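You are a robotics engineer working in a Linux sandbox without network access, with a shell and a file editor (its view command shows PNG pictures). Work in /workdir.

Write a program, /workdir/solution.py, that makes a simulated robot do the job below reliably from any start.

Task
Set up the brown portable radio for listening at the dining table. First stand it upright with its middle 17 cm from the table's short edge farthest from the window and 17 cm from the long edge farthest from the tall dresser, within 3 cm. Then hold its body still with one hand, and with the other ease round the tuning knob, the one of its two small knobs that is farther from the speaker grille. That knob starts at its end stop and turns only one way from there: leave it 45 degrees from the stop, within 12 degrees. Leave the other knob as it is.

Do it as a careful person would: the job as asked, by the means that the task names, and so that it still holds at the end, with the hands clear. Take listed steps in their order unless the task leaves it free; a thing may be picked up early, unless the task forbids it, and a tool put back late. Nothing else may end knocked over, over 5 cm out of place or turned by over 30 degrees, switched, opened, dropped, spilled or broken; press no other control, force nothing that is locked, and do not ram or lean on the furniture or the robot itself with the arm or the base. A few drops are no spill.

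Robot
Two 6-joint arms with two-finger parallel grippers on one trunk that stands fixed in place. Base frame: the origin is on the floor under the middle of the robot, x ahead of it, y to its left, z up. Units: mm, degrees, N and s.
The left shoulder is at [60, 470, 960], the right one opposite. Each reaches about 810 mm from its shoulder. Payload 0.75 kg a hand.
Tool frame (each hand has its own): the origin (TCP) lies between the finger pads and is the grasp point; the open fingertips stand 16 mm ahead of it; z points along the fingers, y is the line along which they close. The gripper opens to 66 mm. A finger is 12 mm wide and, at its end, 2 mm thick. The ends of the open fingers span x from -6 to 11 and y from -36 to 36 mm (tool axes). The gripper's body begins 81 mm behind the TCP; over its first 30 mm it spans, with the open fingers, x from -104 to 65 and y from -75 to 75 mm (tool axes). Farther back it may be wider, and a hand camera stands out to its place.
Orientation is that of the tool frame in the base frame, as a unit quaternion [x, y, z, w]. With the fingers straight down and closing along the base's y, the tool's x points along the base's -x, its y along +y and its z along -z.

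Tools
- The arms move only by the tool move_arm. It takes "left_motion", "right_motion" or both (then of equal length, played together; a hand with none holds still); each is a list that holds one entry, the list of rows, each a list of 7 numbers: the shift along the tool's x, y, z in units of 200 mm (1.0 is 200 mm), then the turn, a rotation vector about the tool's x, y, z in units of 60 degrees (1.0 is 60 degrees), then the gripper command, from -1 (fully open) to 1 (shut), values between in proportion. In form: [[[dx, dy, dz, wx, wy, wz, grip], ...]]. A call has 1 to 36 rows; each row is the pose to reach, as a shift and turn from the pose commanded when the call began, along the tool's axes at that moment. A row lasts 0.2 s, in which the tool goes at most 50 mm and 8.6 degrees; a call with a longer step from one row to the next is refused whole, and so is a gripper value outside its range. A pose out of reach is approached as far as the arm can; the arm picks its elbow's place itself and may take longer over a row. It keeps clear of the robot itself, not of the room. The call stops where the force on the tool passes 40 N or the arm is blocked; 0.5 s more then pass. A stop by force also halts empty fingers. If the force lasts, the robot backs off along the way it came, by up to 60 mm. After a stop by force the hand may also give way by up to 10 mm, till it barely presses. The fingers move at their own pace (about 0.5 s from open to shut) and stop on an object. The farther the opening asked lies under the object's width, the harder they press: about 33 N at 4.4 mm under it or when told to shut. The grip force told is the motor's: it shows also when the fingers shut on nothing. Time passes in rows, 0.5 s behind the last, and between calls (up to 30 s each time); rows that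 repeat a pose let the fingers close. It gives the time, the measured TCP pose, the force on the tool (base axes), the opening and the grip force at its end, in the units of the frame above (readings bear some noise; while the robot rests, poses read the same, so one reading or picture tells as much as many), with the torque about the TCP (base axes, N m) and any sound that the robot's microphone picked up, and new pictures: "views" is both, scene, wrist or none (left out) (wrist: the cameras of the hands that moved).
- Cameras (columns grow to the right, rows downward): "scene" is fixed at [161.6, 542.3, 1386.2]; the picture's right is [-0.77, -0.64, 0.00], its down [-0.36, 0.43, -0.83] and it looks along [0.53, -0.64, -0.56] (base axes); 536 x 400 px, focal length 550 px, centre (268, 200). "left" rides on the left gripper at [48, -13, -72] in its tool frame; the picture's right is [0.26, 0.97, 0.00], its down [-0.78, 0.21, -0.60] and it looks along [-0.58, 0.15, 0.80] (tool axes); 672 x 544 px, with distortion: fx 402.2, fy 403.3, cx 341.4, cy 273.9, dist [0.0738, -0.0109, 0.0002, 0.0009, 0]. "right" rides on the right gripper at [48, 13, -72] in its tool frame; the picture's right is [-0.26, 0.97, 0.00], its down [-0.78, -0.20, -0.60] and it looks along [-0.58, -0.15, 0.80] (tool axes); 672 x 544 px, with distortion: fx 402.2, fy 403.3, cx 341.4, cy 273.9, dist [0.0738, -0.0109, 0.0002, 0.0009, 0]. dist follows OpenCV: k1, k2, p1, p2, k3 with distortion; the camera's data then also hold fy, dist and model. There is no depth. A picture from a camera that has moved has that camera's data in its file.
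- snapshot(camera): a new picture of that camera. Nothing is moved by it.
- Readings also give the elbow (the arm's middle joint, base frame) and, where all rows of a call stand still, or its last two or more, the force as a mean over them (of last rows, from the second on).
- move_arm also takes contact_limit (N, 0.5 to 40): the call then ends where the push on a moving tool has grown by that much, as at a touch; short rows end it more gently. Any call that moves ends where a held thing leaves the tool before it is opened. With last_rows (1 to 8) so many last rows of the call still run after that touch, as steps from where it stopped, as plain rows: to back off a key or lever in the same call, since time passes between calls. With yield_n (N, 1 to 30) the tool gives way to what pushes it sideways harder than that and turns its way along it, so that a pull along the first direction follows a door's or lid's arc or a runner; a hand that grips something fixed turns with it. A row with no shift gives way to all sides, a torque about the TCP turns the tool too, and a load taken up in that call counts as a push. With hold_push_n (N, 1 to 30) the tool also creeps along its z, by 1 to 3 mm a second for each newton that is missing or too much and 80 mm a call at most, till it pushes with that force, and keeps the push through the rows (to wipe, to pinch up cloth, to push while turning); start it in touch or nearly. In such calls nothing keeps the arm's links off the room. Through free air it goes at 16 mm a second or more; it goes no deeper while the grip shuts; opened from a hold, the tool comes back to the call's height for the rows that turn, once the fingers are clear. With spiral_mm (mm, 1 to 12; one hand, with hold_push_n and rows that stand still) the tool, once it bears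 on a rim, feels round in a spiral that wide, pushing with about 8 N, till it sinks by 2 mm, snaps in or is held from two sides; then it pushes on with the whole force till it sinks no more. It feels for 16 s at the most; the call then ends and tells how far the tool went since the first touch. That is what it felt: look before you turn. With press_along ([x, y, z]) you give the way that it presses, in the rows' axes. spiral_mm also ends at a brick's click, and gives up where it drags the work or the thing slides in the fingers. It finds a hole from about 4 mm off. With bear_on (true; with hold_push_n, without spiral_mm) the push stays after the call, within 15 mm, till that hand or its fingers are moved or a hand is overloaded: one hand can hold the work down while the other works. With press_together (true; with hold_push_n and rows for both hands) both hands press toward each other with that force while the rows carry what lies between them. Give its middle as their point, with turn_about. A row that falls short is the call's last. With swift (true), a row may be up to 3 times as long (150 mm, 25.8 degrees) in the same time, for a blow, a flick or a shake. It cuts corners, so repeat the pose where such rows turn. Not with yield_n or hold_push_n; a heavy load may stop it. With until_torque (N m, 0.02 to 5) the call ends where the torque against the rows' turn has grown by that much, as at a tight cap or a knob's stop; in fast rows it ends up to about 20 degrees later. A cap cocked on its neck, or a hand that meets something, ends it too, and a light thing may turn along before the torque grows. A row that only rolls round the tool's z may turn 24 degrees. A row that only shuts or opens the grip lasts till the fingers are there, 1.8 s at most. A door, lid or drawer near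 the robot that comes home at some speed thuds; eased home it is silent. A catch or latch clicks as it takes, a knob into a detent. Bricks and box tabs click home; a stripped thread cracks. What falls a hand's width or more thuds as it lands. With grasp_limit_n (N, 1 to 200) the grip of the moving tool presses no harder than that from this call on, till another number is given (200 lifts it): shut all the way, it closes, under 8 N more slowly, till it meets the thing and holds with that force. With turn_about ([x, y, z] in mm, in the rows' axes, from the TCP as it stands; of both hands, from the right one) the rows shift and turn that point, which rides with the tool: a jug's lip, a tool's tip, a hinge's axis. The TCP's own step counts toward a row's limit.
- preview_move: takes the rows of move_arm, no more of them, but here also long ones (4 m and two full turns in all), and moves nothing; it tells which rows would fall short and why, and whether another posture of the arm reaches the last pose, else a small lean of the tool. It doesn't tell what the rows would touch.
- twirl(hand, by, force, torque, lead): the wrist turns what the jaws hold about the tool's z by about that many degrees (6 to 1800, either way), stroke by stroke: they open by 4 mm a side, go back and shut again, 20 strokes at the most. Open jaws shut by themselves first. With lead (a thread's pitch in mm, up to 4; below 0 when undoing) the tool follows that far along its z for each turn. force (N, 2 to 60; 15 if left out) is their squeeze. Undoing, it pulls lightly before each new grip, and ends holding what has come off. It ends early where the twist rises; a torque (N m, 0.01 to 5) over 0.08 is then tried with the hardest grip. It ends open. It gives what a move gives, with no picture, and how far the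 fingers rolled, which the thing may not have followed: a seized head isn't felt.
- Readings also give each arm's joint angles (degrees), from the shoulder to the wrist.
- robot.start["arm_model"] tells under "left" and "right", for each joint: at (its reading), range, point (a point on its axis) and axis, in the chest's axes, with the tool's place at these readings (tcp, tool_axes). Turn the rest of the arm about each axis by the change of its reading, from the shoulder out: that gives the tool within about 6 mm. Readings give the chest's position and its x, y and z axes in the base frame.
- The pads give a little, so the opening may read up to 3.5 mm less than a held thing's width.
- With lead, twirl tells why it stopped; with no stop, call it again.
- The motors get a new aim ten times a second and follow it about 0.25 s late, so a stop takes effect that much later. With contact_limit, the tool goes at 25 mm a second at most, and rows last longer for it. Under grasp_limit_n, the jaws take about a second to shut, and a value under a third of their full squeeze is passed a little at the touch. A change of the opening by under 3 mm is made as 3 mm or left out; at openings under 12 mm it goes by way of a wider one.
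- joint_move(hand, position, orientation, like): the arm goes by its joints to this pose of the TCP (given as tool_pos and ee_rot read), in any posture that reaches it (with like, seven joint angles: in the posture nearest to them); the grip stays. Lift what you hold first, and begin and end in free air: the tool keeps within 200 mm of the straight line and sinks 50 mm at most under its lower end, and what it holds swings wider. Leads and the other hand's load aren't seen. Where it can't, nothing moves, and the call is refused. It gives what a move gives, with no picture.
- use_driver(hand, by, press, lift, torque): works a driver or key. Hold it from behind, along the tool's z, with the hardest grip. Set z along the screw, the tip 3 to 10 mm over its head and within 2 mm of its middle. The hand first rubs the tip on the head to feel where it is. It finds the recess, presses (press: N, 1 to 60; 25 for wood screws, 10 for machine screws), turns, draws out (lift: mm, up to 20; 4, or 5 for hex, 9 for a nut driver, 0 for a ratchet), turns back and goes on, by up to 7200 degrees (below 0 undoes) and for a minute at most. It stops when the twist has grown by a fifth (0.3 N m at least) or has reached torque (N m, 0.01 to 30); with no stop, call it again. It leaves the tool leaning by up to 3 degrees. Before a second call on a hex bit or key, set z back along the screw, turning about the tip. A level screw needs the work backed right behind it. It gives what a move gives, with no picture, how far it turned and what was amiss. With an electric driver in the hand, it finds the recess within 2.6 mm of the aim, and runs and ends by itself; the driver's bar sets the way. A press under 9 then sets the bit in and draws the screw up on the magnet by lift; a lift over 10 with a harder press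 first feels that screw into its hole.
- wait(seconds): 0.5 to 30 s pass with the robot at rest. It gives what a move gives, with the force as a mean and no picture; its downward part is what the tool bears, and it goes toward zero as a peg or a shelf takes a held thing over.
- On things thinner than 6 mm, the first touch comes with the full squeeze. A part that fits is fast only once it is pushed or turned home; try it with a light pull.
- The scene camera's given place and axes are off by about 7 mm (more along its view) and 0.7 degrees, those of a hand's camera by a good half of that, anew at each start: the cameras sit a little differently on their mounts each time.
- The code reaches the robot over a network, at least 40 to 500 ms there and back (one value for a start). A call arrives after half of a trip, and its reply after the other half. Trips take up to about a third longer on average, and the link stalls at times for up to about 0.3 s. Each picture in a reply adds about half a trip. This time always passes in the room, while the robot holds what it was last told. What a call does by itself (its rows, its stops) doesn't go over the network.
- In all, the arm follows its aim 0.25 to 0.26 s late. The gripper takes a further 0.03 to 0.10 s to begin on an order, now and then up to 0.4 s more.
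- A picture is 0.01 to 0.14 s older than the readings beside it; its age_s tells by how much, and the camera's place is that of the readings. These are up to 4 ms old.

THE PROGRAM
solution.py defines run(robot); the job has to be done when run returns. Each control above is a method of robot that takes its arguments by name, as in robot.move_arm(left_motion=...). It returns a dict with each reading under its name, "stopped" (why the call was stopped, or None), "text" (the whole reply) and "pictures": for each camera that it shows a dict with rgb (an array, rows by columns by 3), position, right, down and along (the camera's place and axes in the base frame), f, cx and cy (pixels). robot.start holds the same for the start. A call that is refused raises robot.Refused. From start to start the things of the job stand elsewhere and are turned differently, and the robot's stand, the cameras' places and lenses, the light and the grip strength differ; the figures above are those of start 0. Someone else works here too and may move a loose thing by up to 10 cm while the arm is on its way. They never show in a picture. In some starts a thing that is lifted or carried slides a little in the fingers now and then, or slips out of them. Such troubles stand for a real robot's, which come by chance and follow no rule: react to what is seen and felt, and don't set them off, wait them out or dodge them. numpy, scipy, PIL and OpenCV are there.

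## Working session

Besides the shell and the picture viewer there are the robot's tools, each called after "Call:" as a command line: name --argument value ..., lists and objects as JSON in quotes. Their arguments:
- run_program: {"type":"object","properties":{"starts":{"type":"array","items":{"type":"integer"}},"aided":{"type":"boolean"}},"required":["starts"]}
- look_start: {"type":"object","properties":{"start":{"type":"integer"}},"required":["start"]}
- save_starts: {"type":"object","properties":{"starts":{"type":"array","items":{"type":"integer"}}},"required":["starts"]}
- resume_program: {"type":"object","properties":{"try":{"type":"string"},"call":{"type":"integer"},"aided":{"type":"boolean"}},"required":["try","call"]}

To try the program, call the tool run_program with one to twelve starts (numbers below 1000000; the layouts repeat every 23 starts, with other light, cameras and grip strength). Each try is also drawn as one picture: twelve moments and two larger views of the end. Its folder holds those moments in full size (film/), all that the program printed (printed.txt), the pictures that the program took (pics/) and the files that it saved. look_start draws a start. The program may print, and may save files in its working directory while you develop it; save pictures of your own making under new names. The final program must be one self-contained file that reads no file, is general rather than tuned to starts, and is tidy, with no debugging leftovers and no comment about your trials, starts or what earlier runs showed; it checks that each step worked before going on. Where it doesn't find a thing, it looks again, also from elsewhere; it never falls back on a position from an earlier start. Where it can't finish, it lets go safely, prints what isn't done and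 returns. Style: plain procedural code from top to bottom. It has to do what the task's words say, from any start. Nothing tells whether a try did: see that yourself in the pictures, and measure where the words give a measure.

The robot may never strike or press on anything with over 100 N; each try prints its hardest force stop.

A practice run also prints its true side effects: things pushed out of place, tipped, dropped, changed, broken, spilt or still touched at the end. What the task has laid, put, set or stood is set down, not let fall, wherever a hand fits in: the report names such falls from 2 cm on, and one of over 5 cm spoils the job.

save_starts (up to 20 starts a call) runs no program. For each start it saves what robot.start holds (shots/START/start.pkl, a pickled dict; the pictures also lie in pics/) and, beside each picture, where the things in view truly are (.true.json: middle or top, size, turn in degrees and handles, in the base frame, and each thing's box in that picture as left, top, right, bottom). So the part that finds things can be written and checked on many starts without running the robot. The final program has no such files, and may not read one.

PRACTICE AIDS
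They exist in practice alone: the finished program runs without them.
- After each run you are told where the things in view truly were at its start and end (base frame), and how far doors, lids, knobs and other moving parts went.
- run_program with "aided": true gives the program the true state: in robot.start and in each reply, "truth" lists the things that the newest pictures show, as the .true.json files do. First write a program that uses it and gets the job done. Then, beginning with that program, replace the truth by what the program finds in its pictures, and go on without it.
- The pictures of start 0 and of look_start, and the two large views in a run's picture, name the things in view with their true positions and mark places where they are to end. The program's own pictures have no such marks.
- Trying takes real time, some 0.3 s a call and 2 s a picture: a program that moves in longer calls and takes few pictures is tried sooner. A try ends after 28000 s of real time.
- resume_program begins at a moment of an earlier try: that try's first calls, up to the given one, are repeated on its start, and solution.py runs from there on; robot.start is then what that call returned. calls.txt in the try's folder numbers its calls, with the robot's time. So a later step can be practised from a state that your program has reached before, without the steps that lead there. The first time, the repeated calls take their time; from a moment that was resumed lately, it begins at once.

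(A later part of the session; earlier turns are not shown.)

```bash
cd /workdir && cat dev/p0_head.py dev/p1*.py dev/p2*.py
```

```text
"""Stand the radio near the table's corner, hold it, and turn its tuning knob by 45 degrees.

Lengths are in mm and angles in degrees. A pose is a 4 x 4 matrix. The radio's frame has its
origin on the table under its middle, x toward its back, y toward the grille's end and z up.
"""
import cv2
import numpy as np
from scipy.optimize import least_squares
from scipy.spatial.transform import Rotation

# The job.
FROM_EDGES = 170.0
KNOB_TURN = 45.0

# The room: the robot stands at the table's corner that is farthest from window and dresser.
TABLE_Z = 760.0
TABLE_RIM = 22.0  # how much of the top's side shows as wood from beyond the edge

# The radio.
BODY_LOW, BODY_HIGH = np.array([-43.5, -130.0, 8.5]), np.array([43.5, 130.0, 155.7])
BODY_ROUNDING = 21.0
FRONT_X = -43.8
GRILLE = (-44.8, -18.3, 112.9, 27.2, 137.1)  # x, then from and to in y and in z
DISPLAY = (-43.2, -108.5, -41.9, 98.8, 131.0)
TUNING_KNOB, VOLUME_KNOB = np.array([-57.3, -98.7, 56.0]), np.array([-57.3, -51.7, 56.0])  # faces
KNOB_RADIUS, KNOB_FOOT_RADIUS = 13.1, 12.8
HANDLE_Z = 183.0
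HANDLE = (0.0, HANDLE_Z, 68.0, 5.0)  # a bar along y: x, z, half its straight length, and radius
AERIAL = (34.8, 155.5, 100.0, 2.9)

# The robot.
HANDS = ("left", "right")
SIDE = {"left": 1, "right": -1}
SHOULDER = {hand: np.array([60.0, 470.0 * side, 960.0]) for hand, side in SIDE.items()}
UPPER_ARM, FOREARM, HAND_LENGTH = 306.0, 300.0, 200.0
# The arm's swing, the shoulder's rise and the elbow's bend: N m a degree, and N m each way.
STIFFNESS = np.array([2.3, 2.4, 4.6])
FRICTION = np.array([[0.3, 3.9, 1.5], [-0.3, -2.0, -1.8]])
HOLDING_TORQUE = 7.0  # N m: the shoulder neither sinks under the radio nor trips the force stop
WIDE_OPEN = 66.0
# A finger's outline in tool axes, y counted outward from its pad: back, tip and inner edge.
FINGER = np.array([[14.2, 14.3, -14.0], [8.7, 1.8, 14.0], [8.7, 0.0, 14.0], [-1.1, 0.0, 14.0],
                   [-19.1, 5.1, -34.0]])

# How the work is done.
# The left hand's x, y and z, and how far it is turned inward and raised; the right one mirrors it.
LOOKOUTS = ((160, 220, 1150, 53, 16), (190, 140, 1170, 25, 20), (210, 300, 1170, 65, 10))
FINAL_YAWS = np.arange(0, 56, 2.5)  # the front toward the right arm, which turns the knob
GRIP_LEANS = np.array([(front, side) for front in range(0, 61, 5) for side in range(-10, 36, 5)])
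HANDLE_IN_FINGERS = np.array([3.0, 0.0, -1.0])
HANDLE_OPENING = 34.0
KEEP_BACK = {"left": 0.19, "right": 0.3}  # mm along the handle for each degree of sideways lean
LIFT = 19.0
PRESSING_TORQUES = np.array([0.0, -7.0, 3.0])  # about 8 N down, beyond the friction
HOLD_ASIDE, HOLD_Z = 40.0, 172.0  # the holding hand's place, with its fingertips on the body's top
KNOB_IN_FINGERS = np.array([4.0, 0.0, 9.0])
PINCH_ON_KNOB = np.array([2.5, -0.7, 0.0])  # behind its face, and a little away from the other knob
KNOB_OPENING = 39.0
KNOB_TORQUE = 0.6  # N m: more than this is taken for the stop

X, Y, Z = np.eye(3)
FINGERS_DOWN = np.diag([-1.0, 1.0, -1.0])
NO_ERROR = np.eye(3), np.zeros(3)


class GiveUp(Exception):
    """The job cannot be carried on."""


# ---------------------------------------------------------------- geometry

def unit(v):
    return v / np.linalg.norm(v, axis=-1, keepdims=True)


def turn(axis, degrees):
    vectors = np.multiply.outer(degrees, axis)
    matrices = Rotation.from_rotvec(vectors.reshape(-1, 3), degrees=True).as_matrix()
    return matrices.reshape(vectors.shape + (3,))


def pose(axes, place):
    place = np.asarray(place, float)
    result = np.zeros(np.broadcast_shapes(np.shape(axes)[:-2], place.shape[:-1]) + (4, 4))
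    result[..., :3, :3], result[..., :3, 3], result[..., 3, 3] = axes, place, 1.0
    return result


def inverse(frame):
    return np.linalg.inv(frame)


def carry_points(frame, points):
    return points @ np.swapaxes(frame[..., :3, :3], -1, -2) + frame[..., None, :3, 3]


def rotation_vector(axes):
    return Rotation.from_matrix(axes).as_rotvec(degrees=True)


def bearing(v):
    return np.degrees(np.arctan2(v[1], v[0]))


def upright(place, yaw):
    """The pose of a thing that stands on the table, or the poses of many."""
    return pose(turn(Z, yaw), np.insert(np.asarray(place, float)[..., :2], 2, TABLE_Z, -1))


def grid(*ranges):
    return np.stack(np.meshgrid(*ranges, indexing="ij"), -1).reshape(-1, len(ranges))


def segment(start, end, count, margin=0.08):
    """Points along a straight line, and its direction at each."""
    start, end = np.array(start, float), np.array(end, float)
    points = start + np.linspace(margin, 1 - margin, count)[:, None] * (end - start)
    return points, np.tile(unit(end - start), (count, 1))


def shifted(frame, shift):
    return pose(frame[..., :3, :3], frame[..., :3, 3] + shift)


def ahead_of(tool, distance):
    return shifted(tool, distance * tool[:3, 2])


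def between(start, end, share):
    swing = rotation_vector(end[:3, :3] @ start[:3, :3].T)
    return pose(turn(swing, share) @ start[:3, :3], start[:3, 3] + share * (end[:3, 3] - start[:3, 3]))


def apart(one, other):
    """The distance and the angle between two poses."""
    step = inverse(one) @ other
    return np.linalg.norm(step[:3, 3]), np.linalg.norm(rotation_vector(step[:3, :3]))

# ---------------------------------------------------------------- pictures

def make_view(picture):
    """An undistorted picture with its camera's pose and the cues that the searches use."""
    lens = np.array([[picture["f"], 0, picture["cx"] - 0.5],
                     [0, picture.get("fy", picture["f"]), picture["cy"] - 0.5], [0, 0, 1]])
    distortion = np.array(picture.get("dist", np.zeros(5)), float)
    rgb = np.ascontiguousarray(picture["rgb"][..., :3]).astype(np.float32)
    free = cv2.undistort(np.ones(rgb.shape[:2], np.float32), lens, distortion) > 0.99
    free = cv2.erode(free.astype(np.uint8), np.ones((7, 7), np.uint8), borderValue=0)
    rgb = cv2.GaussianBlur(cv2.undistort(rgb, lens, distortion), (0, 0), 0.7)
    brown = (rgb[..., 0] - rgb[..., 2]) / (rgb.sum(2) + 30)
    light = np.log(rgb + 15)
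    axes = Rotation.from_matrix(np.array([picture[k] for k in ("right", "down", "along")]).T)
    return {"lens": lens, "camera": pose(axes.as_matrix(), picture["position"]), "free": free,
            "brown": brown, "light": light, "wood": light[..., 0] + 2 * brown,
            "cues": np.dstack([3 * brown, light])}


def project(view, camera, points):
    """Pixels of points, for one camera pose or many, given in the points' frame."""
    local = (points - camera[..., None, :3, 3]) @ camera[..., :3, :3]
    flat = local[..., :2] / np.maximum(local[..., 2:], 1.0)
    flat[local[..., 2] < 5] = -9.0
    return flat * np.diag(view["lens"])[:2] + view["lens"][:2, 2]


def sample(image, pixels):
    """The picture's values between its pixels; zero outside it."""
    flat = pixels.reshape(-1, pixels.shape[-2], 2).astype(np.float32)
    parts = [cv2.remap(image, flat[i:i + 30000], None, cv2.INTER_LINEAR)
             for i in range(0, len(flat), 30000)]
    return np.concatenate(parts).reshape(pixels.shape[:-1] + image.shape[2:])


def edge_normals(view, camera, points, along, outward):
    pixels = project(view, camera, points)
    tangent = project(view, camera, points + 0.1 * along) - pixels
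    normal = unit(tangent[:, ::-1] * [-1, 1] + 1e-9)
    side = ((project(view, camera, points + 0.1 * outward) - pixels) * normal).sum(1)
    return pixels, normal * np.where(side < 0, -1, 1)[:, None]


def steps_across(image, pixels, normal, reach):
    """How much the picture rises across each point of an outline, at offsets up to reach."""
    offsets = np.arange(-np.ceil(reach) - 1.5, np.ceil(reach) + 1.6, 0.5)
    lines = pixels[:, None] + offsets[:, None] * normal[:, None]
    beside = 1.5 * (normal[:, ::-1] * [-1, 1])[:, None]
    profile = sum(sample(image, lines + k * beside) for k in (-1, 0, 1)) / 3
    return offsets[2:-2], profile[:, 4:] - profile[:, :-4]


def strongest(offsets, steps, reach):
    """Offset and height of the best step on each line; near ones are preferred."""
    best = np.clip(np.argmax(steps * np.exp(-0.5 * (offsets / reach) ** 2), 1), 1, len(offsets) - 2)
    before, peak, after = (steps[np.arange(len(best)), best + k] for k in (-1, 0, 1))
    fine = np.clip(0.5 * (before - after) / np.minimum(before - 2 * peak + after, -1e-6), -1, 1)
    return offsets[best] + 0.5 * fine, peak


def improve_camera(view, camera, expected, spread, points, normal, miss, weight):
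    """One least-squares step that brings an outline onto its edges.

    spread tells how far the camera may be turned (3) and shifted (3) from the expected pose.
    """
    rays = points - camera[:3, 3]
    local = rays @ camera[:3, :3]
    pull = normal * np.diag(view["lens"])[:2] / np.maximum(local[:, 2:], 1.0)
    pull = np.c_[pull, -(pull * local[:, :2]).sum(1) / np.maximum(local[:, 2], 1.0)]
    pull = pull @ camera[:3, :3].T
    slope = -np.c_[np.radians(np.cross(rays, pull)), pull]
    away = np.r_[rotation_vector(camera[:3, :3] @ expected[:3, :3].T), camera[:3, 3] - expected[:3, 3]]
    stiffness = 1 / np.square(spread)
    step = np.linalg.solve(slope.T * weight @ slope + np.diag(stiffness),
                           slope.T @ (weight * miss) - stiffness * away)
    turned = Rotation.from_rotvec(step[:3], degrees=True).as_matrix() @ camera[:3, :3]
    return pose(turned, camera[:3, 3] + step[3:])


# ---------------------------------------------------------------- the fingers in a hand's picture

def finger_corners(side, gap):
    return (FINGER + [0, gap / 2, 0]) * [1, side, 1]


def finger_outline(gap):
    parts = []
    for side in (1, -1):
        corners = finger_corners(side, gap)
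        for a, b, count, out in ((1, 0, 14, (1, side, 0)), (2, 3, 8, (0, -side, 1)),
                                 (3, 4, 16, (-1, -side, 0))):
            parts.append((*segment(corners[a], corners[b], count), np.tile(out, (count, 1))))
    return [np.vstack(part) for part in zip(*parts)]


def fit_mount(view, cues, nominal):
    """Where the camera sits on its hand, from where the grey fingers show in its mean picture."""
    points, along, outward = finger_outline(WIDE_OPEN)
    _, normal = edge_normals(view, nominal, points, along, outward)
    shifts = grid(np.arange(-11, 11.1), np.arange(-11, 11.1), np.arange(-18, 18.1, 2))
    shifts = shifts @ nominal[:3, :3].T
    pixels = project(view, pose(nominal[:3, :3], nominal[:3, 3] + shifts), points)
    brown = cv2.GaussianBlur(cues[..., 0], (0, 0), 1.5)
    contrast = sample(brown, pixels + 4 * normal) - sample(brown, pixels - 4 * normal)
    mount = pose(nominal[:3, :3], nominal[:3, 3] + shifts[np.argmax(np.tanh(contrast / 0.2).sum(1))])
    for reach in (6, 4, 3, 3):
        pixels, normal = edge_normals(view, mount, points, along, outward)
        offsets, steps = steps_across(cues, pixels, normal, reach)
        miss, height = strongest(offsets, np.linalg.norm(steps, axis=2), reach)
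        weight = np.minimum(height / 0.3, 1) / (1 + (3 * miss / reach) ** 2) ** 2 / 4
        mount = improve_camera(view, mount, nominal, [0.25] * 3 + [4] * 3, points, normal, miss, weight)
    return mount, np.mean((height > 0.1) & (np.abs(miss) < 2))


def hide_fingers(view, mount, gap):
    hidden = np.zeros_like(view["free"])
    for side in (1, -1):
        back, tip, corner, heel, inner = project(view, mount, finger_corners(side, gap))
        shape = [tip + 900 * unit(back - tip), tip, corner, heel, heel + 900 * unit(inner - heel)]
        cv2.fillPoly(hidden, [np.array(shape).astype(np.int32)], 1)
    view["free"][cv2.dilate(hidden, np.ones((11, 11), np.uint8)) > 0] = 0


# ---------------------------------------------------------------- finding the radio

def rims(centres, along, radius, eye):
    """The two lines where a round bar ends as seen from eye: points, directions and normals."""
    toward = eye - centres
    toward -= (toward * along).sum(1, keepdims=True) * along
    near = np.minimum(radius / np.linalg.norm(toward, axis=1, keepdims=True), 1)
    across = np.cross(along, unit(toward)) * np.sqrt(1 - near ** 2)
    normal = np.vstack([near * unit(toward) + across, near * unit(toward) - across])
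    return np.tile(centres, (2, 1)) + radius * normal, np.tile(along, (2, 1)), normal


def bar_rims(bar, count, eye):
    x, z, half, radius = bar
    return rims(*segment((x, -half, z), (x, half, z), count, 0.02), radius, eye)


def radio_outline(eye):
    """The radio's edges that show from eye: points, directions, outward sides, and whether
    each parts something grey from the brown front."""
    parts = []

    def add(points, along, outward, on_grey, shows):
        outward = np.broadcast_to(outward, points.shape)
        parts.append((points[shows], along[shows], outward[shows], np.full(shows.sum(), on_grey)))

    def facing(points):
        return -unit(eye - points)[:, 0]

    for (x, y0, y1, z0, z1), count in ((GRILLE, 14), (DISPLAY, 8)):
        for a, b, out in (((y0, z0), (y1, z0), -Z), ((y0, z1), (y1, z1), Z),
                          ((y0, z0), (y0, z1), -Y), ((y1, z0), (y1, z1), Y)):
            points, along = segment((x, *a), (x, *b), count)
            points[(eye - points) @ out > 0, 0] = FRONT_X
            add(points, along, out, True, facing(points) > 0.15)
    spokes = turn(X, np.arange(0, 360, 18)) @ Y
    for knob in (TUNING_KNOB, VOLUME_KNOB):
        foot = np.array([FRONT_X, *knob[1:]]) + KNOB_FOOT_RADIUS * spokes
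        foot_shows = ((eye - foot) * spokes).sum(1, keepdims=True) > 0
        points = np.where(foot_shows, foot, knob + KNOB_RADIUS * spokes)
        add(points, np.cross(X, spokes), spokes, True, facing(points) > 0.15)
    low, high = BODY_LOW + BODY_ROUNDING, BODY_HIGH - BODY_ROUNDING
    for axis, count in ((0, 5), (1, 18), (2, 10)):
        for signs in ((-1, -1), (-1, 1), (1, -1), (1, 1)):
            signs = np.insert(signs, axis, 0)
            ends = np.where(signs > 0, high, low), np.where(signs < 0, low, high)
            points, along, normal = rims(*segment(*ends, count, 0.03), BODY_ROUNDING, eye)
            add(points, along, normal, False, (normal * signs >= 0).all(1))
    points, along, normal = bar_rims(HANDLE, 14, eye)
    add(points, along, normal, False, (normal[:, 2] > 0) & (eye[2] > BODY_HIGH[2]))
    return [np.concatenate(part) for part in zip(*parts)]


def top_outline(eye):
    """The outline from close above, where the grey things are the handle and the folded aerial."""
    points, along, outward, on_grey = radio_outline(eye)
    parts = [(points, along, outward, np.zeros_like(on_grey))]
    parts += [(*bar_rims(bar, 30, eye), np.full(60, True)) for bar in (HANDLE, AERIAL)]
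    points, along, outward, on_grey = (np.concatenate(part) for part in zip(*parts))
    beside_handle = np.cross(unit((points - eye) * [1, 0, 1]), HANDLE_Z * Z - eye)[:, 1]
    shows = np.abs(beside_handle) > 0.95 * HANDLE[3]
    return points[shows], along[shows], outward[shows], on_grey[shows]


def follow_outline(view, outline, camera, expected, spread, reaches):
    """Refines a camera pose in the radio's frame; also counts the grey things' edges that agree."""
    for reach in reaches:
        points, along, outward, on_grey = outline(camera[:3, 3])
        pixels, normal = edge_normals(view, camera, points, along, outward)
        shows = sample(view["free"], pixels) > 0
        offsets, steps = steps_across(view["cues"], pixels, normal, reach)
        steps = np.where(on_grey[:, None], 1.5 * steps[..., 0] + 0.2 * steps[..., 1],
                         0.6 * np.linalg.norm(steps, axis=2))
        miss, height = strongest(offsets, steps, reach)
        found = shows & (height > 0.06)
        weight = found * np.minimum(height / 0.2, 1) * np.where(on_grey, 1, 0.5)
        weight *= 1 / (1 + (2.5 * miss / reach) ** 2) ** 2 / max(1.5, reach / 3) ** 2
        camera = improve_camera(view, camera, expected, spread, points, normal, miss, weight)
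    agreeing = np.sum(found & on_grey & (np.abs(miss) < 0.6 * reach))
    return {"camera": camera, "edges": agreeing, "share": agreeing / max(np.sum(shows & on_grey), 1)}


def front_likeness(view, cameras):
    """For many camera poses, how well the picture shows grey grille and knobs on a brown front."""
    grey = [grid([-44], np.linspace(-8, 103, 6), np.linspace(38, 127, 5))]
    grey += [knob + 6 * grid([1], [-1, 0, 1], [-1, 0, 1]) for knob in (TUNING_KNOB, VOLUME_KNOB)]
    brown = [grid([-43], [-29], np.linspace(30, 135, 10)), grid([-43], np.linspace(-112, -40, 9), [85]),
             grid([-43], [-75], [40, 56, 70]), grid([-41], [-120, 122], np.linspace(30, 135, 7)),
             grid([-41], np.linspace(-105, 105, 9), [20, 146])]
    points = np.vstack(grey + brown)
    label = np.where(np.arange(len(points)) < len(np.vstack(grey)), -1.0, 1.0)
    soft = np.clip(cv2.GaussianBlur(view["brown"], (0, 0), 1.5), 0.03, 0.33)
    scores = []
    for batch in np.array_split(cameras, len(cameras) // 4000 + 1):
        pixels = project(view, batch, points)
        shows = sample(view["free"], pixels).astype(np.float32)
        count = shows.sum(1, keepdims=True) + 1e-6
        seen, wanted = (shows * (v - (shows * v).sum(1, keepdims=True) / count)
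                        for v in (sample(soft, pixels), label))
        spread = np.sqrt(((seen ** 2).sum(1) + 0.1) * ((wanted ** 2).sum(1) + 1))
        match = (seen * wanted).sum(1) / spread
        ahead = unit(batch[:, :3, 3] - [-43, 0, 80])[:, 0] < -0.15
        scores.append(match * (count[:, 0] / len(points)) ** 0.3 * ahead)
    return np.concatenate(scores)


def best_of(view, cameras, tilt_spread, tries):
    """Refines the likeliest of the camera poses; gives the radio's pose as this camera sees it."""
    scores = front_likeness(view, cameras)
    marks = project(view, cameras, np.array([TUNING_KNOB, [-44, 110, 135], [-44, -18, 28]]))
    best = None
    for _ in range(tries):
        pick = np.argmax(scores)
        size = view["lens"][0, 0] / np.linalg.norm(cameras[pick, :3, 3] - [-43, 0, 80])
        scores[np.linalg.norm(marks - marks[pick], axis=2).max(1) < 12 * size] = -1
        level = view["camera"].copy()
        level[:3, :3] = turn(Z, bearing(cameras[pick, :3, 0]) - bearing(level[:3, 0])) @ level[:3, :3]
        level[:3, 3] = *cameras[pick, :2, 3], view["camera"][2, 3] - TABLE_Z
        reaches = np.maximum(size * np.array([12, 12, 9, 6, 4, 3, 2, 1.3, 1.3]), 2.5)
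        spread = [tilt_spread] * 2 + [30, 300, 300, 12]
        fit = follow_outline(view, radio_outline, cameras[pick], level, spread, reaches)
        if best is None or fit["edges"] * fit["share"] > best["edges"] * best["share"]:
            best = fit
        if best["edges"] >= 70 and best["share"] > 0.85:
            break
    best["radio"] = view["camera"] @ inverse(best["camera"])
    best["sure"] = best["edges"] >= (45 if size < 1.5 else 30) and best["share"] > 0.65
    return best


def search_radio(view, tilt_spread):
    """Looks for the radio all over the near part of the table."""
    places = grid(np.arange(280, 800, 10), np.arange(-330, 420, 10), np.arange(-72, 73, 12))
    radios = pose(turn(Z, places[:, 2]), np.c_[places[:, :2], np.full(len(places), TABLE_Z)])
    return best_of(view, inverse(radios) @ view["camera"], tilt_spread, 10)


def refind_radio(view, radio):
    """Looks for the radio about where it was, allowing for the hand's unknown lean."""
    camera = inverse(radio) @ view["camera"]
    changes = grid(np.arange(-9, 9.1), np.arange(-9, 9.1), [-6, -3, 0, 3, 6], [-0.08, 0, 0.08])
    leans = Rotation.from_rotvec(changes[:, :3], degrees=True).as_matrix()
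    places = camera[:3, 3] + changes[:, 3:] * (camera[:3, 3] - [-43, -30, 80])
    return best_of(view, pose(camera[:3, :3] @ leans, places), 3.5, 6)


def refind_handle(view, radio):
    """Looks for the handle and the aerial from close above, about where they are expected."""
    expected = inverse(radio) @ view["camera"]
    *outline, on_grey = top_outline(expected[:3, 3])
    _, normal = edge_normals(view, expected, *outline)
    shifts = grid(np.arange(-30, 30.1), [0], np.arange(-20, 20.1))
    cameras = shifted(expected, shifts)
    pixels = project(view, cameras, outline[0])
    cues = cv2.GaussianBlur(view["cues"], (0, 0), 2)
    steps = sample(cues, pixels + 4 * normal) - sample(cues, pixels - 4 * normal)
    steps = np.where(on_grey, steps[..., 0], 0.5 * np.linalg.norm(steps, axis=2))
    scores = (np.tanh(steps / 0.3) * sample(view["free"], pixels)).sum(1)
    camera = cameras[np.argmax(scores - np.square(shifts / 10).sum(1))]
    fit = follow_outline(view, top_outline, camera, expected, [1] * 3 + [7] * 3, (12, 9, 6, 4, 4))
    fit["sure"] = fit["edges"] >= 15 and fit["share"] > 0.5
    return fit


# ---------------------------------------------------------------- finding the table's corner

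def table_top(view, camera, radio, points):
    """How much like wood the picture is at points of the table's plane, and whether they show."""
    shows = view["free"].copy()
    box = carry_points(radio, grid([-65, 50], [-137, 137], [0, HANDLE_Z + 10]))
    hull = cv2.convexHull(project(view, camera, box).clip(-5000, 5000).astype(np.int32))
    cv2.fillConvexPoly(shows, hull, 0)
    pixels = project(view, camera, points.reshape(-1, 3)).reshape(points.shape[:-1] + (2,))
    return sample(view["wood"], pixels), sample(shows, pixels).astype(np.float32)


def corner_search(sights, radio):
    """The corner that best parts wood from floor. Its x and y axes run along the table's edges."""
    cell = 5.0
    ticks = np.arange(-560, 400, cell)
    plane = np.c_[grid(ticks, ticks), np.zeros(len(ticks) ** 2)]
    best = (-np.inf, None)
    for yaw in np.arange(-75, -14, 2.5):
        frame = upright(radio[:3, 3], yaw)
        points = carry_points(frame, plane).reshape(len(ticks), len(ticks), 3)
        edges = np.zeros((2,) + points.shape[:2])
        for view, camera in sights:
            wood, shows = table_top(view, camera, radio, points)
            for k, (w, s) in enumerate(((wood, shows), (wood.T, shows.T))):
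                inside, outside = (np.median([np.roll(w, -n * way, 1) for n in (1, 2, 3, 5, 7)], 0)
                                   for way in (1, -1))
                step = np.tanh((inside - outside) / 0.5) * s * np.roll(s, 5, 1) * np.roll(s, -5, 1)
                total = np.cumsum(step[::-1], 0)[::-1]
                total[:-90] -= total[90:]
                total[15:] -= np.maximum(np.cumsum(step, 0)[15:] - np.cumsum(step, 0)[:-15], 0)
                edges[k] += total.T if k else total
        score = np.sqrt(np.maximum(edges, 0)).sum(0) * (ticks[:, None] < -20) * (ticks < -20)
        i, j = np.unravel_index(np.argmax(score), score.shape)
        if score[i, j] > best[0]:
            best = (score[i, j], upright(points[i, j], yaw))
    return best[1]


def evenness(sights, radio, corner):
    """The share of the surface inside a corner that is as even as a table's top."""
    steps = np.arange(20, 320, 6.0)
    points = carry_points(corner, grid(steps, steps, [0])).reshape(len(steps), len(steps), 3)
    even = []
    for view, camera in sights:
        wood, shows = table_top(view, camera, radio, points)
        patch = np.ones((5, 5), np.uint8)
        contrast = cv2.dilate(wood, patch) - cv2.erode(wood, patch)
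        even += list(contrast[cv2.erode(shows, patch) > 0] < 0.5)
    return np.mean(even) if even else 0.0


def find_corner(sights, radio):
    """The table's near corner from (view, camera pose) pairs, or None if an edge is not clear."""
    corner = corner_search(sights, radio)
    lengths = np.arange(15, 450, 8.0)
    for reach in (16, 10, 6):
        offsets = np.arange(-reach - 8, reach + 8.1)
        slopes, misses, weights, shown, agreeing = [], [], [], np.zeros(2), np.zeros(2)
        for view, camera in sights:
            for k, (along, inward) in enumerate(((X, Y), (Y, X))):
                eye = (inverse(corner) @ camera)[:3, 3]
                rim = max(-eye @ inward, 0) * TABLE_RIM / (eye[2] + TABLE_RIM)
                lines = lengths[:, None, None] * along + (offsets[:, None] - rim) * inward
                wood, shows = table_top(view, camera, radio, carry_points(corner, lines))
                wood = cv2.blur(wood, (1, 3))
                sums = cv2.blur(wood, (7, 1))
                steps = sums[:, 12:-4] - sums[:, 4:-12]
                miss, height = strongest(offsets[8:-8], steps, reach)
                good = (shows.min(1) > 0) & (height > 0.12)
                shown[k] += np.sum(shows.min(1) > 0)
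                agreeing[k] += np.sum(good & (np.abs(miss) < 5))
                slopes.append(np.c_[np.tile(inward[:2], (len(lengths), 1)), lengths * (1 - 2 * k)])
                misses.append(miss)
                weights.append(good * np.minimum(height / 0.5, 1) / (1 + (miss / reach) ** 2)
                               / (1 + (rim / 4) ** 2))
        slope, miss, weight = (np.concatenate(part) for part in (slopes, misses, weights))
        step = np.linalg.solve(slope.T * weight @ slope + np.diag([1, 1, 1e4]), slope.T * weight @ miss)
        corner = corner @ pose(turn(Z, np.degrees(step[2])), [step[0], step[1], 0])
    dev("corner", agreeing, shown, evenness(sights, radio, corner))  #DEV
    clear = np.all(agreeing >= np.maximum(0.4 * shown, 20)) and evenness(sights, radio, corner) > 0.75
    return corner if clear else None


def middle(radio):
    return ahead_of(radio, 90)[:3, 3]


def level(radio):
    """The nearest pose in which the radio stands upright on the table."""
    return upright(middle(radio), bearing(radio[:3, 1]) - 90)
```

```bash
cd /workdir && cat dev/p3_arm.py dev/p4_place.py
```

```text
# ---------------------------------------------------------------- the arms

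def wrist(tool):
    return tool[..., :3, 3] - HAND_LENGTH * tool[..., :3, 2]


def from_wrist(axes, place):
    return pose(axes, place + HAND_LENGTH * axes[:, 2])


def arm_angles(hand, tool):
    """The arm's bearing, the upper arm's rise and the elbow's bend for a pose of the tool."""
    x, y, z = np.moveaxis(wrist(tool) - SHOULDER[hand], -1, 0)
    cosine = (x * x + y * y + z * z - UPPER_ARM ** 2 - FOREARM ** 2) / (2 * UPPER_ARM * FOREARM)
    bend = np.arccos(np.clip(cosine, -1, 1))
    rise = np.arctan2(z, np.hypot(x, y)) + np.arctan2(np.sin(bend), UPPER_ARM / FOREARM + np.cos(bend))
    return np.degrees(np.stack([np.arctan2(y, x), rise, bend], -1))


def forearm(hand, angles):
    """The pose of the forearm's end, with x along the forearm."""
    upper = turn(Z, angles[..., 0]) @ turn(Y, -angles[..., 1])
    axes = upper @ turn(Y, angles[..., 2])
    return pose(axes, SHOULDER[hand] + UPPER_ARM * upper[..., 0] + FOREARM * axes[..., 0])


def wrist_angles(hand, tool):
    """How far the hand is bent down from the forearm, and how far that bend is rolled aside."""
    pointing = (inverse(forearm(hand, arm_angles(hand, tool))) @ tool)[..., :3, 2]
    return np.degrees([np.arccos(pointing[..., 0]), np.arctan2(pointing[..., 1], -pointing[..., 2])])


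def strain(hand, tools):
    """How awkward poses are: the arm near full stretch, the hand in line with the forearm, or
    the forearm rolled far round."""
    elbow, (bend, roll) = arm_angles(hand, tools)[..., 2], wrist_angles(hand, tools)
    return ((np.maximum(58 - elbow, 0) ** 2 + np.maximum(27 - bend, 0) ** 2) / 4
            + np.maximum(np.abs(roll) - 50, 0))


# ---------------------------------------------------------------- moving the arms

def new_rig(robot):
    """All that is known about the robot: its readings, commands, cameras and the hands' errors."""
    rig = {"robot": robot, "now": robot.start, "aims": {}, "sags": {}, "mounts": {}, "watchers": {},
           "opening": dict.fromkeys(HANDS, WIDE_OPEN), "errors": dict.fromkeys(HANDS, NO_ERROR)}
    for hand in HANDS:
        note_aim(rig, hand, read_pose(rig, hand), free=True)
    return rig


def read_pose(rig, hand):
    axes = Rotation.from_quat(rig["now"][hand + "_ee_rot"]).as_matrix()
    return pose(axes, rig["now"][hand + "_tool_pos"])


def true_pose(rig, hand):
    """Where the hand is, by its reading and the error that its last look has shown."""
    (lean, offset), reading = rig["errors"][hand], read_pose(rig, hand)
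    return from_wrist(lean @ reading[:3, :3], wrist(reading) + offset)


def reading_for(rig, hand, tool):
    lean, offset = rig["errors"][hand]
    return from_wrist(lean.T @ tool[:3, :3], wrist(tool) - offset)


def lead_of(rig, hand):
    """By how much the command is ahead of each of the arm's three angles."""
    return arm_angles(hand, rig["aims"][hand]) - arm_angles(hand, read_pose(rig, hand))


def arm_torques(rig, hand):
    """With how many N m the motors drive each of the arm's three angles, friction included."""
    place, force = wrist(read_pose(rig, hand)), np.array(rig["now"][hand + "_ft_force"])
    across = unit(np.cross(place - SHOULDER[hand], Z))
    levers = place - [SHOULDER[hand], SHOULDER[hand], rig["now"][hand + "_elbow"]]
    return (np.cross(force, levers) * [Z, across, -across]).sum(1) / 1000


def cut_short(rig):
    """Whether the last move ended early: by a stop, or where an arm could reach no farther."""
    return bool(rig["now"]["stopped"]) or "out of reach" in rig["now"]["text"]


def note_aim(rig, hand, aim, free):
    """Keeps the hand's command. A free hand also shows the sag: the leads that give no torque."""
    rig["aims"][hand] = read_pose(rig, hand) if cut_short(rig) else aim
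    if free or cut_short(rig):
        rig["sags"][hand] = lead_of(rig, hand) - arm_torques(rig, hand) / STIFFNESS


def moving_leads(rig, hand, tool):
    """The leads that overcome each joint's friction near that pose, upward and downward."""
    stretch = np.linalg.norm((wrist(tool) - SHOULDER[hand])[:2])
    upward, downward = rig["sags"][hand] + FRICTION * [1, 0.3 + stretch / 750, 1] / STIFFNESS
    return np.array([np.maximum(upward, lead_of(rig, hand)), np.minimum(downward, lead_of(rig, hand))])


def send(rig, aims, moving_freely=False, **options):
    """Commands each hand through its list of poses; tells whether the move was cut short."""
    for hand, path in aims.items():
        steps = inverse(rig["aims"][hand]) @ np.array(path)
        grip = np.full(len(steps), 1 - 2 * rig["opening"][hand] / WIDE_OPEN)
        rows = np.c_[steps[:, :3, 3] / 200, rotation_vector(steps[:, :3, :3]) / 60, grip]
        options[hand + "_motion"] = [rows.round(6).tolist()]
    rig["now"] = rig["robot"].move_arm(**options)
    for hand, path in aims.items():
        note_aim(rig, hand, path[-1], moving_freely and rig["opening"][hand] >= HANDLE_OPENING)
    return cut_short(rig)


def play(rig, paths, push=None, **options):
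    """Runs the hands through true poses; tells whether the move was cut short.

    Friction holds a joint until its command leads it far enough, so each joint is led the way
    that it has to go. Where a hand bears on something, push changes its leads instead.
    """
    aims = {}
    for hand, path in paths.items():
        tools = np.array([read_pose(rig, hand)] * 3 + [reading_for(rig, hand, tool) for tool in path])
        angles, leads, way = arm_angles(hand, tools), [lead_of(rig, hand)], np.zeros(3)
        for row in range(1, len(tools)):
            if push is None:
                ahead = angles[min(row + 4, len(tools) - 1)] - angles[row - 1]
                way = np.where(np.abs(ahead) > 0.15, np.sign(ahead), way)
                change = np.select([way > 0, way < 0], moving_leads(rig, hand, tools[row]) - leads[-1])
            else:
                change = np.divide(push, len(tools) - 1)
            leads.append(leads[-1] + np.clip(change, -1.1, 1.1))
        forearms, on_forearm = forearm(hand, angles + leads), inverse(forearm(hand, angles)) @ tools
        twist = inverse(forearms[0]) @ rig["aims"][hand] @ inverse(on_forearm[0])
        aims[hand] = (forearms @ twist @ on_forearm)[1:]
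    return send(rig, aims, push is None, **options)


def glide(rig, goals, pace=1.0, push=None):
    """Moves the hands straight to their goals, starting and ending softly; tells if cut short."""
    starts = {hand: true_pose(rig, hand) for hand in goals}
    rows = max(np.max(np.divide(apart(starts[hand], goals[hand]), (21, 4))) for hand in goals)
    shares = np.linspace(0, 1, max(int(np.ceil(rows / pace)), 2) + 1)[1:]
    shares -= np.sin(2 * np.pi * shares) / (4 * np.pi)
    for part in np.array_split(shares, len(shares) // 34 + 1):
        paths = {hand: [between(starts[hand], goals[hand], share) for share in part] for hand in goals}
        if play(rig, paths, push):
            return True
    return False


def reach(rig, goals, pace=1.0, within=10.0, tries=4):
    """Glides to the goals and corrects what is missing; tells whether the hands got there."""
    for _ in range(tries):
        if glide(rig, goals, pace):
            return False
        if all(apart(true_pose(rig, hand), goal)[0] < within for hand, goal in goals.items()):
            return True
    return all(apart(true_pose(rig, hand), goal)[0] < within + 4 for hand, goal in goals.items())


def hoist(rig, hand, target, torque=HOLDING_TORQUE):
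    """Moves a loaded hand like a crane: the shoulder only holds, and the elbow sets the height."""
    angles, wanted = arm_angles(hand, read_pose(rig, hand)), reading_for(rig, hand, target)
    height = wrist(wanted)[2] - SHOULDER[hand][2] - UPPER_ARM * np.sin(np.radians(angles[1]))
    angles[0] = arm_angles(hand, wanted)[0]
    angles[2] = angles[1] - np.degrees(np.arcsin(np.clip(height / FOREARM, -1, 1)))
    push = np.clip(0.8 * (torque - arm_torques(rig, hand)[1]) / STIFFNESS[1], -2, 2)
    target = shifted(target, forearm(hand, angles)[:3, 3] - wrist(wanted))
    return glide(rig, {hand: target}, 0.3, [0, push, 0])


def bear(rig, hand, torques):
    """Leans on what the hand touches with these torques; tells whether they were reached."""
    for tries_left in range(6, -1, -1):
        push = rig["sags"][hand] + torques / STIFFNESS - lead_of(rig, hand)
        if np.abs(push).max() < 0.3 or not tries_left:
            return np.abs(push).max() < 1
        play(rig, {hand: [true_pose(rig, hand)] * 2}, np.clip(push, -1.5, 1.5))


def set_opening(rig, hand, opening):
    """Opens or shuts the fingers and gives the gap that they come to."""
    rig["opening"][hand] = opening
    send(rig, {hand: [rig["aims"][hand]] * 2})
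    dev_move(rig, {hand: [true_pose(rig, hand)]})  #DEV
    return rig["now"][hand + "_finger_gap"]


def swing_to(rig, hand, tool, bend):
    """Goes by the joints, with the wrist bent down about that far; tells whether it got there."""
    reading = reading_for(rig, hand, tool)
    swing, rise, elbow = arm_angles(hand, reading)
    like = np.array([-SIDE[hand] * swing, 90 - rise, 0, elbow, 0, bend, 0]).tolist()
    dev("like", np.array(like))  #DEV
    orientation = Rotation.from_matrix(reading[:3, :3]).as_quat()
    try:
        rig["now"] = rig["robot"].joint_move(hand=hand, position=reading[:3, 3].tolist(),
                                             orientation=orientation.tolist(), like=like)
    except rig["robot"].Refused as why:
        dev("refused", why)  #DEV
        return False
    note_aim(rig, hand, reading, free=True)
    dev_move(rig, {hand: [tool]})  #DEV
    return not cut_short(rig)


# ---------------------------------------------------------------- looking

def take_view(rig, camera, far=False):
    """A new picture. Far views with open fingers also serve to find the camera's true mount."""
    view = make_view(rig["robot"].snapshot(camera=camera)["pictures"][camera])
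    if camera in HANDS:
        tool, gap = read_pose(rig, camera), rig["now"][camera + "_finger_gap"]
        view["mount"] = learn_mount(rig, camera, view, inverse(tool) @ view["camera"],
                                    far and gap > WIDE_OPEN - 1)
        view["camera"] = true_pose(rig, camera) @ view["mount"]
        hide_fingers(view, view["mount"], gap)
    return view


def learn_mount(rig, hand, view, nominal, usable):
    known = rig["mounts"].setdefault(hand, {"mount": nominal, "quality": 0.0, "cues": []})
    if usable and (len(known["cues"]) < 2 or known["quality"] < 0.93):
        known["cues"].append(view["cues"])
        mount, quality = fit_mount(view, np.mean(known["cues"], 0), nominal)
        if quality > known["quality"] - 0.05:
            known.update(mount=mount, quality=quality)
        dev("mount", hand, len(known["cues"]), quality, mount[:3, 3] - nominal[:3, 3])  #DEV
    return known["mount"]


def place_hand(rig, hand, view, fit, radio):
    """Learns how far the hand is from its reading, from where its camera sees the radio."""
    tool, reading = radio @ fit["camera"] @ inverse(view["mount"]), read_pose(rig, hand)
    rig["errors"][hand] = tool[:3, :3] @ reading[:3, :3].T, wrist(tool) - wrist(reading)


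def sight_radio(rig, hand, radio, far=False):
    """Sets the hand right by the radio. Gives its view and fit, or None if the radio has gone."""
    view = take_view(rig, hand, far)
    fit = refind_radio(view, radio)
    jump = apart(true_pose(rig, hand), radio @ fit["camera"] @ inverse(view["mount"]))
    dev_fit("sight", hand, view, fit, radio, jump)  #DEV
    if not fit["sure"] or jump[0] > 70 or jump[1] > 13:
        return None
    place_hand(rig, hand, view, fit, radio)
    return view, fit

# ---------------------------------------------------------------- surveying the table

def lookout_pose(hand, lookout):
    ahead, aside, height, inward, raised = lookout
    axes = turn(Z, -inward * SIDE[hand]) @ turn(Y, -raised) @ FINGERS_DOWN
    return pose(axes, [ahead, aside * SIDE[hand], height])


def locate(views, fits):
    """The radio's pose that best agrees with all cameras, or None if they disagree.

    A hand's camera may point some degrees amiss, so its view is trusted only close to it.
    """
    def misses(guess):
        result = []
        for camera, fit in fits.items():
            seen, given = upright(guess, guess[2]) @ fit["camera"], views[camera]["camera"]
            share, turn_spread = (1.0, 1.3) if camera == "scene" else (0.3, 3.0)
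            trusted = np.r_[share * middle(inverse(fit["camera"])), 1]
            result += [*((seen - given) @ trusted)[:2] / 12,
                       rotation_vector(seen[:3, :3] @ given[:3, :3].T)[2] / turn_spread]
        return result

    first = level(next(iter(fits.values()))["radio"])
    best = least_squares(misses, [*first[:2, 3], bearing(first[:3, 0])])
    dev("locate", best.fun)  #DEV
    return upright(best.x, best.x[2]) if np.abs(best.fun).max() < 4 else None


def find_goal(sightings, radio):
    """The place at the right distance from the table's two edges, or None if they are not clear."""
    corner = find_corner([(view, radio @ fit["camera"]) for view, fit in sightings], radio)
    return None if corner is None else (corner @ [FROM_EDGES, FROM_EDGES, 0, 1])[:2]


def look_round(rig, last_goal):
    """Finds the radio and where it is to stand, from one pair of lookouts after the other.

    The table's edges may show from different lookouts. It stays put, so the goal has to agree
    with the last look, which also serves if they show from none.
    """
    rig["errors"], rig["opening"] = dict.fromkeys(HANDS, NO_ERROR), dict.fromkeys(HANDS, WIDE_OPEN)
    sightings = []
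    for number, lookout in enumerate(2 * LOOKOUTS):
        glide(rig, {hand: lookout_pose(hand, lookout) for hand in HANDS})
        views = {camera: take_view(rig, camera, far=True) for camera in ("scene",) + HANDS}
        fits = {camera: search_radio(view, 1.0 if camera == "scene" else 3.5)
                for camera, view in views.items()}
        for camera in fits: dev_fit("search", camera, views[camera], fits[camera], np.eye(4))  #DEV
        fits = {camera: fit for camera, fit in fits.items() if fit["sure"]}
        radio = locate(views, fits) if any(hand in fits for hand in HANDS) else None
        if radio is None:
            continue
        rig["watchers"] = {camera: radio @ fit["camera"] for camera, fit in fits.items()}
        usable = HANDS if set(HANDS) <= set(fits) else fits
        sightings = sightings[-4:] + [(views[camera], fits[camera]) for camera in usable]
        goal = find_goal(sightings, radio)
        leeway = 50 + 12 * number
        if last_goal is not None and (goal is None or np.linalg.norm(goal - last_goal) > leeway):
            dev("goal refused", goal)  #DEV
            goal = last_goal if number >= len(LOOKOUTS) else None
        if goal is not None:
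            for hand in set(HANDS) & set(fits):
                place_hand(rig, hand, views[hand], fits[hand], radio)
            dev("survey", radio[:2, 3], bearing(radio[:3, 0]), "goal", goal, "off", radio[:2, 3] - goal)  #DEV
            return radio, goal
    raise GiveUp("the radio and the table's corner were not both found")


def watch(rig, busy, radio):
    """The radio's pose as a camera that has stood still sees it, or None if none sees it.

    One picture tells distances poorly, so the radio is taken to be at its expected height.
    """
    for camera in sorted(set(rig["watchers"]) - {busy}):
        view = take_view(rig, camera)
        view["camera"] = rig["watchers"][camera]
        fit = refind_radio(view, radio)
        if not fit["sure"]:
            fit = search_radio(view, 1.0)
        dev_fit("watch", camera, view, fit, radio)  #DEV
        if fit["sure"]:
            seen, expected = middle(fit["radio"]), middle(radio)
            ray = seen - view["camera"][:3, 3]
            return shifted(fit["radio"], ray * (expected[2] - seen[2]) / ray[2])
    return None


def has_moved(rig, busy, radio):
    seen = watch(rig, busy, radio)
    return seen is not None and np.any(np.greater(apart(level(seen), radio), (9, 5)))


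def hangs_askew(rig, busy, radio):
    seen = watch(rig, busy, radio)
    return seen is not None and seen[2, 2] < np.cos(np.radians(8))


# ---------------------------------------------------------------- taking the radio by its handle

def handle_grip(hand, forward, sideways):
    """The tool's pose on the middle of the handle, leaning in from the front and from the side.

    Slanted fingers bear nearer their tips, so they keep back a little for the radio to hang level.
    """
    side = SIDE[hand]
    axes = turn(Y, -forward) @ turn(X, -sideways * side) @ turn(Z, -90 * side) @ FINGERS_DOWN
    on_handle = HANDLE_Z * Z + np.multiply.outer(KEEP_BACK[hand] * sideways * side, Y)
    return pose(axes, on_handle - axes @ HANDLE_IN_FINGERS)


def looking_pose(rig, hand, radio, grip):
    """An easy pose, turned little from the grip, in which the hand's camera sees the radio's front."""
    mount, choices = rig["mounts"][hand]["mount"], []
    ray = grip[:3, :3] @ mount[:3, :3] @ unit(np.array([0, -0.25, 1]))
    for aside, farther in grid(np.arange(5, 66, 5), [0, 50, 100]):
        eye = turn(Z, -aside * SIDE[hand]) @ [-230 - farther, 0, 340]
        wanted = unit([-43, -10, 100] - eye)
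        axes = turn(unit(np.cross(ray, wanted)), np.degrees(np.arccos(ray @ wanted))) @ grip[:3, :3]
        tool = radio @ pose(axes, eye - axes @ mount[:3, 3])
        if wanted[0] > 0.2:
            choices.append((strain(hand, tool) + abs(aside - 35) + farther / 4, aside, farther, tool))
    dev("looking", min(choices)[:3])  #DEV
    return min(choices)[-1]


def reach_handle(rig, hand, radio, grip):
    """Takes a close look at the radio and brings the open fingers round its handle.

    Gives False, with the hand clear of it, if the radio is no longer where it was.
    """
    reach(rig, {hand: looking_pose(rig, hand, radio, grip)}, within=25)
    if not sight_radio(rig, hand, radio, far=True):
        return False
    hover = ahead_of(radio @ grip, -45)
    seen = reach(rig, {hand: shifted(hover, 30 * Z)}, within=25) and sight_handle(rig, hand, radio)
    rig["opening"][hand] = HANDLE_OPENING
    if (seen and reach(rig, {hand: hover}, 0.5, 4)
            and not has_moved(rig, hand, radio)
            and reach(rig, {hand: shifted(radio @ grip, 1.5 * Z)}, 0.3, 2.5, 3)
            and not has_moved(rig, hand, radio)):
        dev_top(rig, hand, radio, "grip")  #DEV
        return True
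    let_go(rig, hand)
    return False


def let_go(rig, hand):
    """Takes the strain out of the arm, so that the hand does not jump, then opens and draws back."""
    bear(rig, hand, np.zeros(3))
    dev_look(rig, "scene")  #DEV
    set_opening(rig, hand, HANDLE_OPENING)
    clear = shifted(ahead_of(true_pose(rig, hand), -55), 4 * Z)
    glide(rig, {hand: clear}, 0.4)
    glide(rig, {hand: shifted(clear, [-30, 0, 60])})


# ---------------------------------------------------------------- carrying the radio

def swing_costs(starts, ends):
    """What it costs to carry the radio from each start to each end, by hand and grip.

    Under the radio's weight the shoulder cannot draw the arm in, so the wrist has to keep its
    distance from the shoulder: the radio comes nearer by turning round the wrist.
    """
    costs = []
    for hand in HANDS:
        tools = [poses[:, None] @ handle_grip(hand, *GRIP_LEANS.T) for poses in (starts, ends)]
        radii = [np.linalg.norm((wrist(t) - SHOULDER[hand])[..., :2], axis=-1) for t in tools]
        costs.append(np.maximum(strain(hand, tools[0])[:, None], strain(hand, tools[1]))
                     + 4 * np.abs(radii[0][:, None] - radii[1]) + np.abs(GRIP_LEANS) @ [0.5, 0.5])
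    return np.stack(costs, 2)


def plan_carry(radio, goal):
    """The hand, its grip and where it sets the radio down: at the goal, or else on the way."""
    ends = upright(goal, FINAL_YAWS)
    liking = 0.7 * np.abs(FINAL_YAWS - 22) + [tuning_strain(end) for end in ends]
    costs = swing_costs(radio[None], ends)[0] + liking[:, None, None]
    if costs.min() > 125:
        ways = grid(np.arange(-20, 101, 20), np.arange(-100, 101, 20), np.arange(-20, 51, 10))
        ways = ways[np.abs(ways[:, 1]) < ways[:, 0] + 21]
        halts = upright(goal + ways[:, :2], ways[:, 2])
        onward = (swing_costs(halts, ends).min((2, 3)) + liking).min(1)
        first = swing_costs(radio[None], halts)[0] + onward[:, None, None]
        if first.min() < costs.min():
            ends, costs = halts, first
    end, hand, grip = np.unravel_index(np.argmin(costs), costs.shape)
    dev("plan", costs.min(), HANDS[hand], GRIP_LEANS[grip], ends[end][:2, 3], bearing(ends[end][:3, 0]))  #DEV
    if costs.min() > 450:
        raise GiveUp("the radio's handle is out of reach")
    return HANDS[hand], handle_grip(HANDS[hand], *GRIP_LEANS[grip]), ends[end]


def holds_handle(rig, hand):
    return 4 < rig["now"][hand + "_finger_gap"] < 18


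def lower_radio(rig, hand, held):
    """Lowers the radio in short steps until it touches the table or all but does."""
    if not holds_handle(rig, hand):
        rig["now"] = rig["robot"].wait(seconds=0.5)
    for _ in range(7):
        above = true_pose(rig, hand)[2, 3] - held[2, 3]
        if above < 3 or arm_torques(rig, hand)[2] > 0.4 or not holds_handle(rig, hand):
            return
        if hoist(rig, hand, shifted(held, (above - 4) * Z), HOLDING_TORQUE - 1):
            return


def carry_radio(rig, radio, goal):
    """Takes the radio by its handle, low over the table, toward the goal.

    If it slips, hangs askew or touches the table on the way, it is set down where it is.
    """
    hand, grip, end = plan_carry(radio, goal)
    if not reach_handle(rig, hand, radio, grip):
        return
    set_opening(rig, hand, 0.0)
    grip = inverse(radio) @ true_pose(rig, hand)
    legs = int(np.max(np.divide(apart(radio, end), (25, 8)))) + 1
    stations = [(0, 4), (0, 10), (0, LIFT - 3)] + [(leg / legs, LIFT) for leg in range(legs + 1)]
    place = radio
    for share, height in stations:
        if not holds_handle(rig, hand):
            break
        place = between(radio, end, share)
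        if hoist(rig, hand, shifted(place @ grip, height * Z)):
            break
        if share > 0 and (arm_torques(rig, hand)[2] > 0.8
                          or hangs_askew(rig, hand, true_pose(rig, hand) @ inverse(grip))):
            dev("askew")  #DEV
            break
    lower_radio(rig, hand, place @ grip)
    let_go(rig, hand)
```

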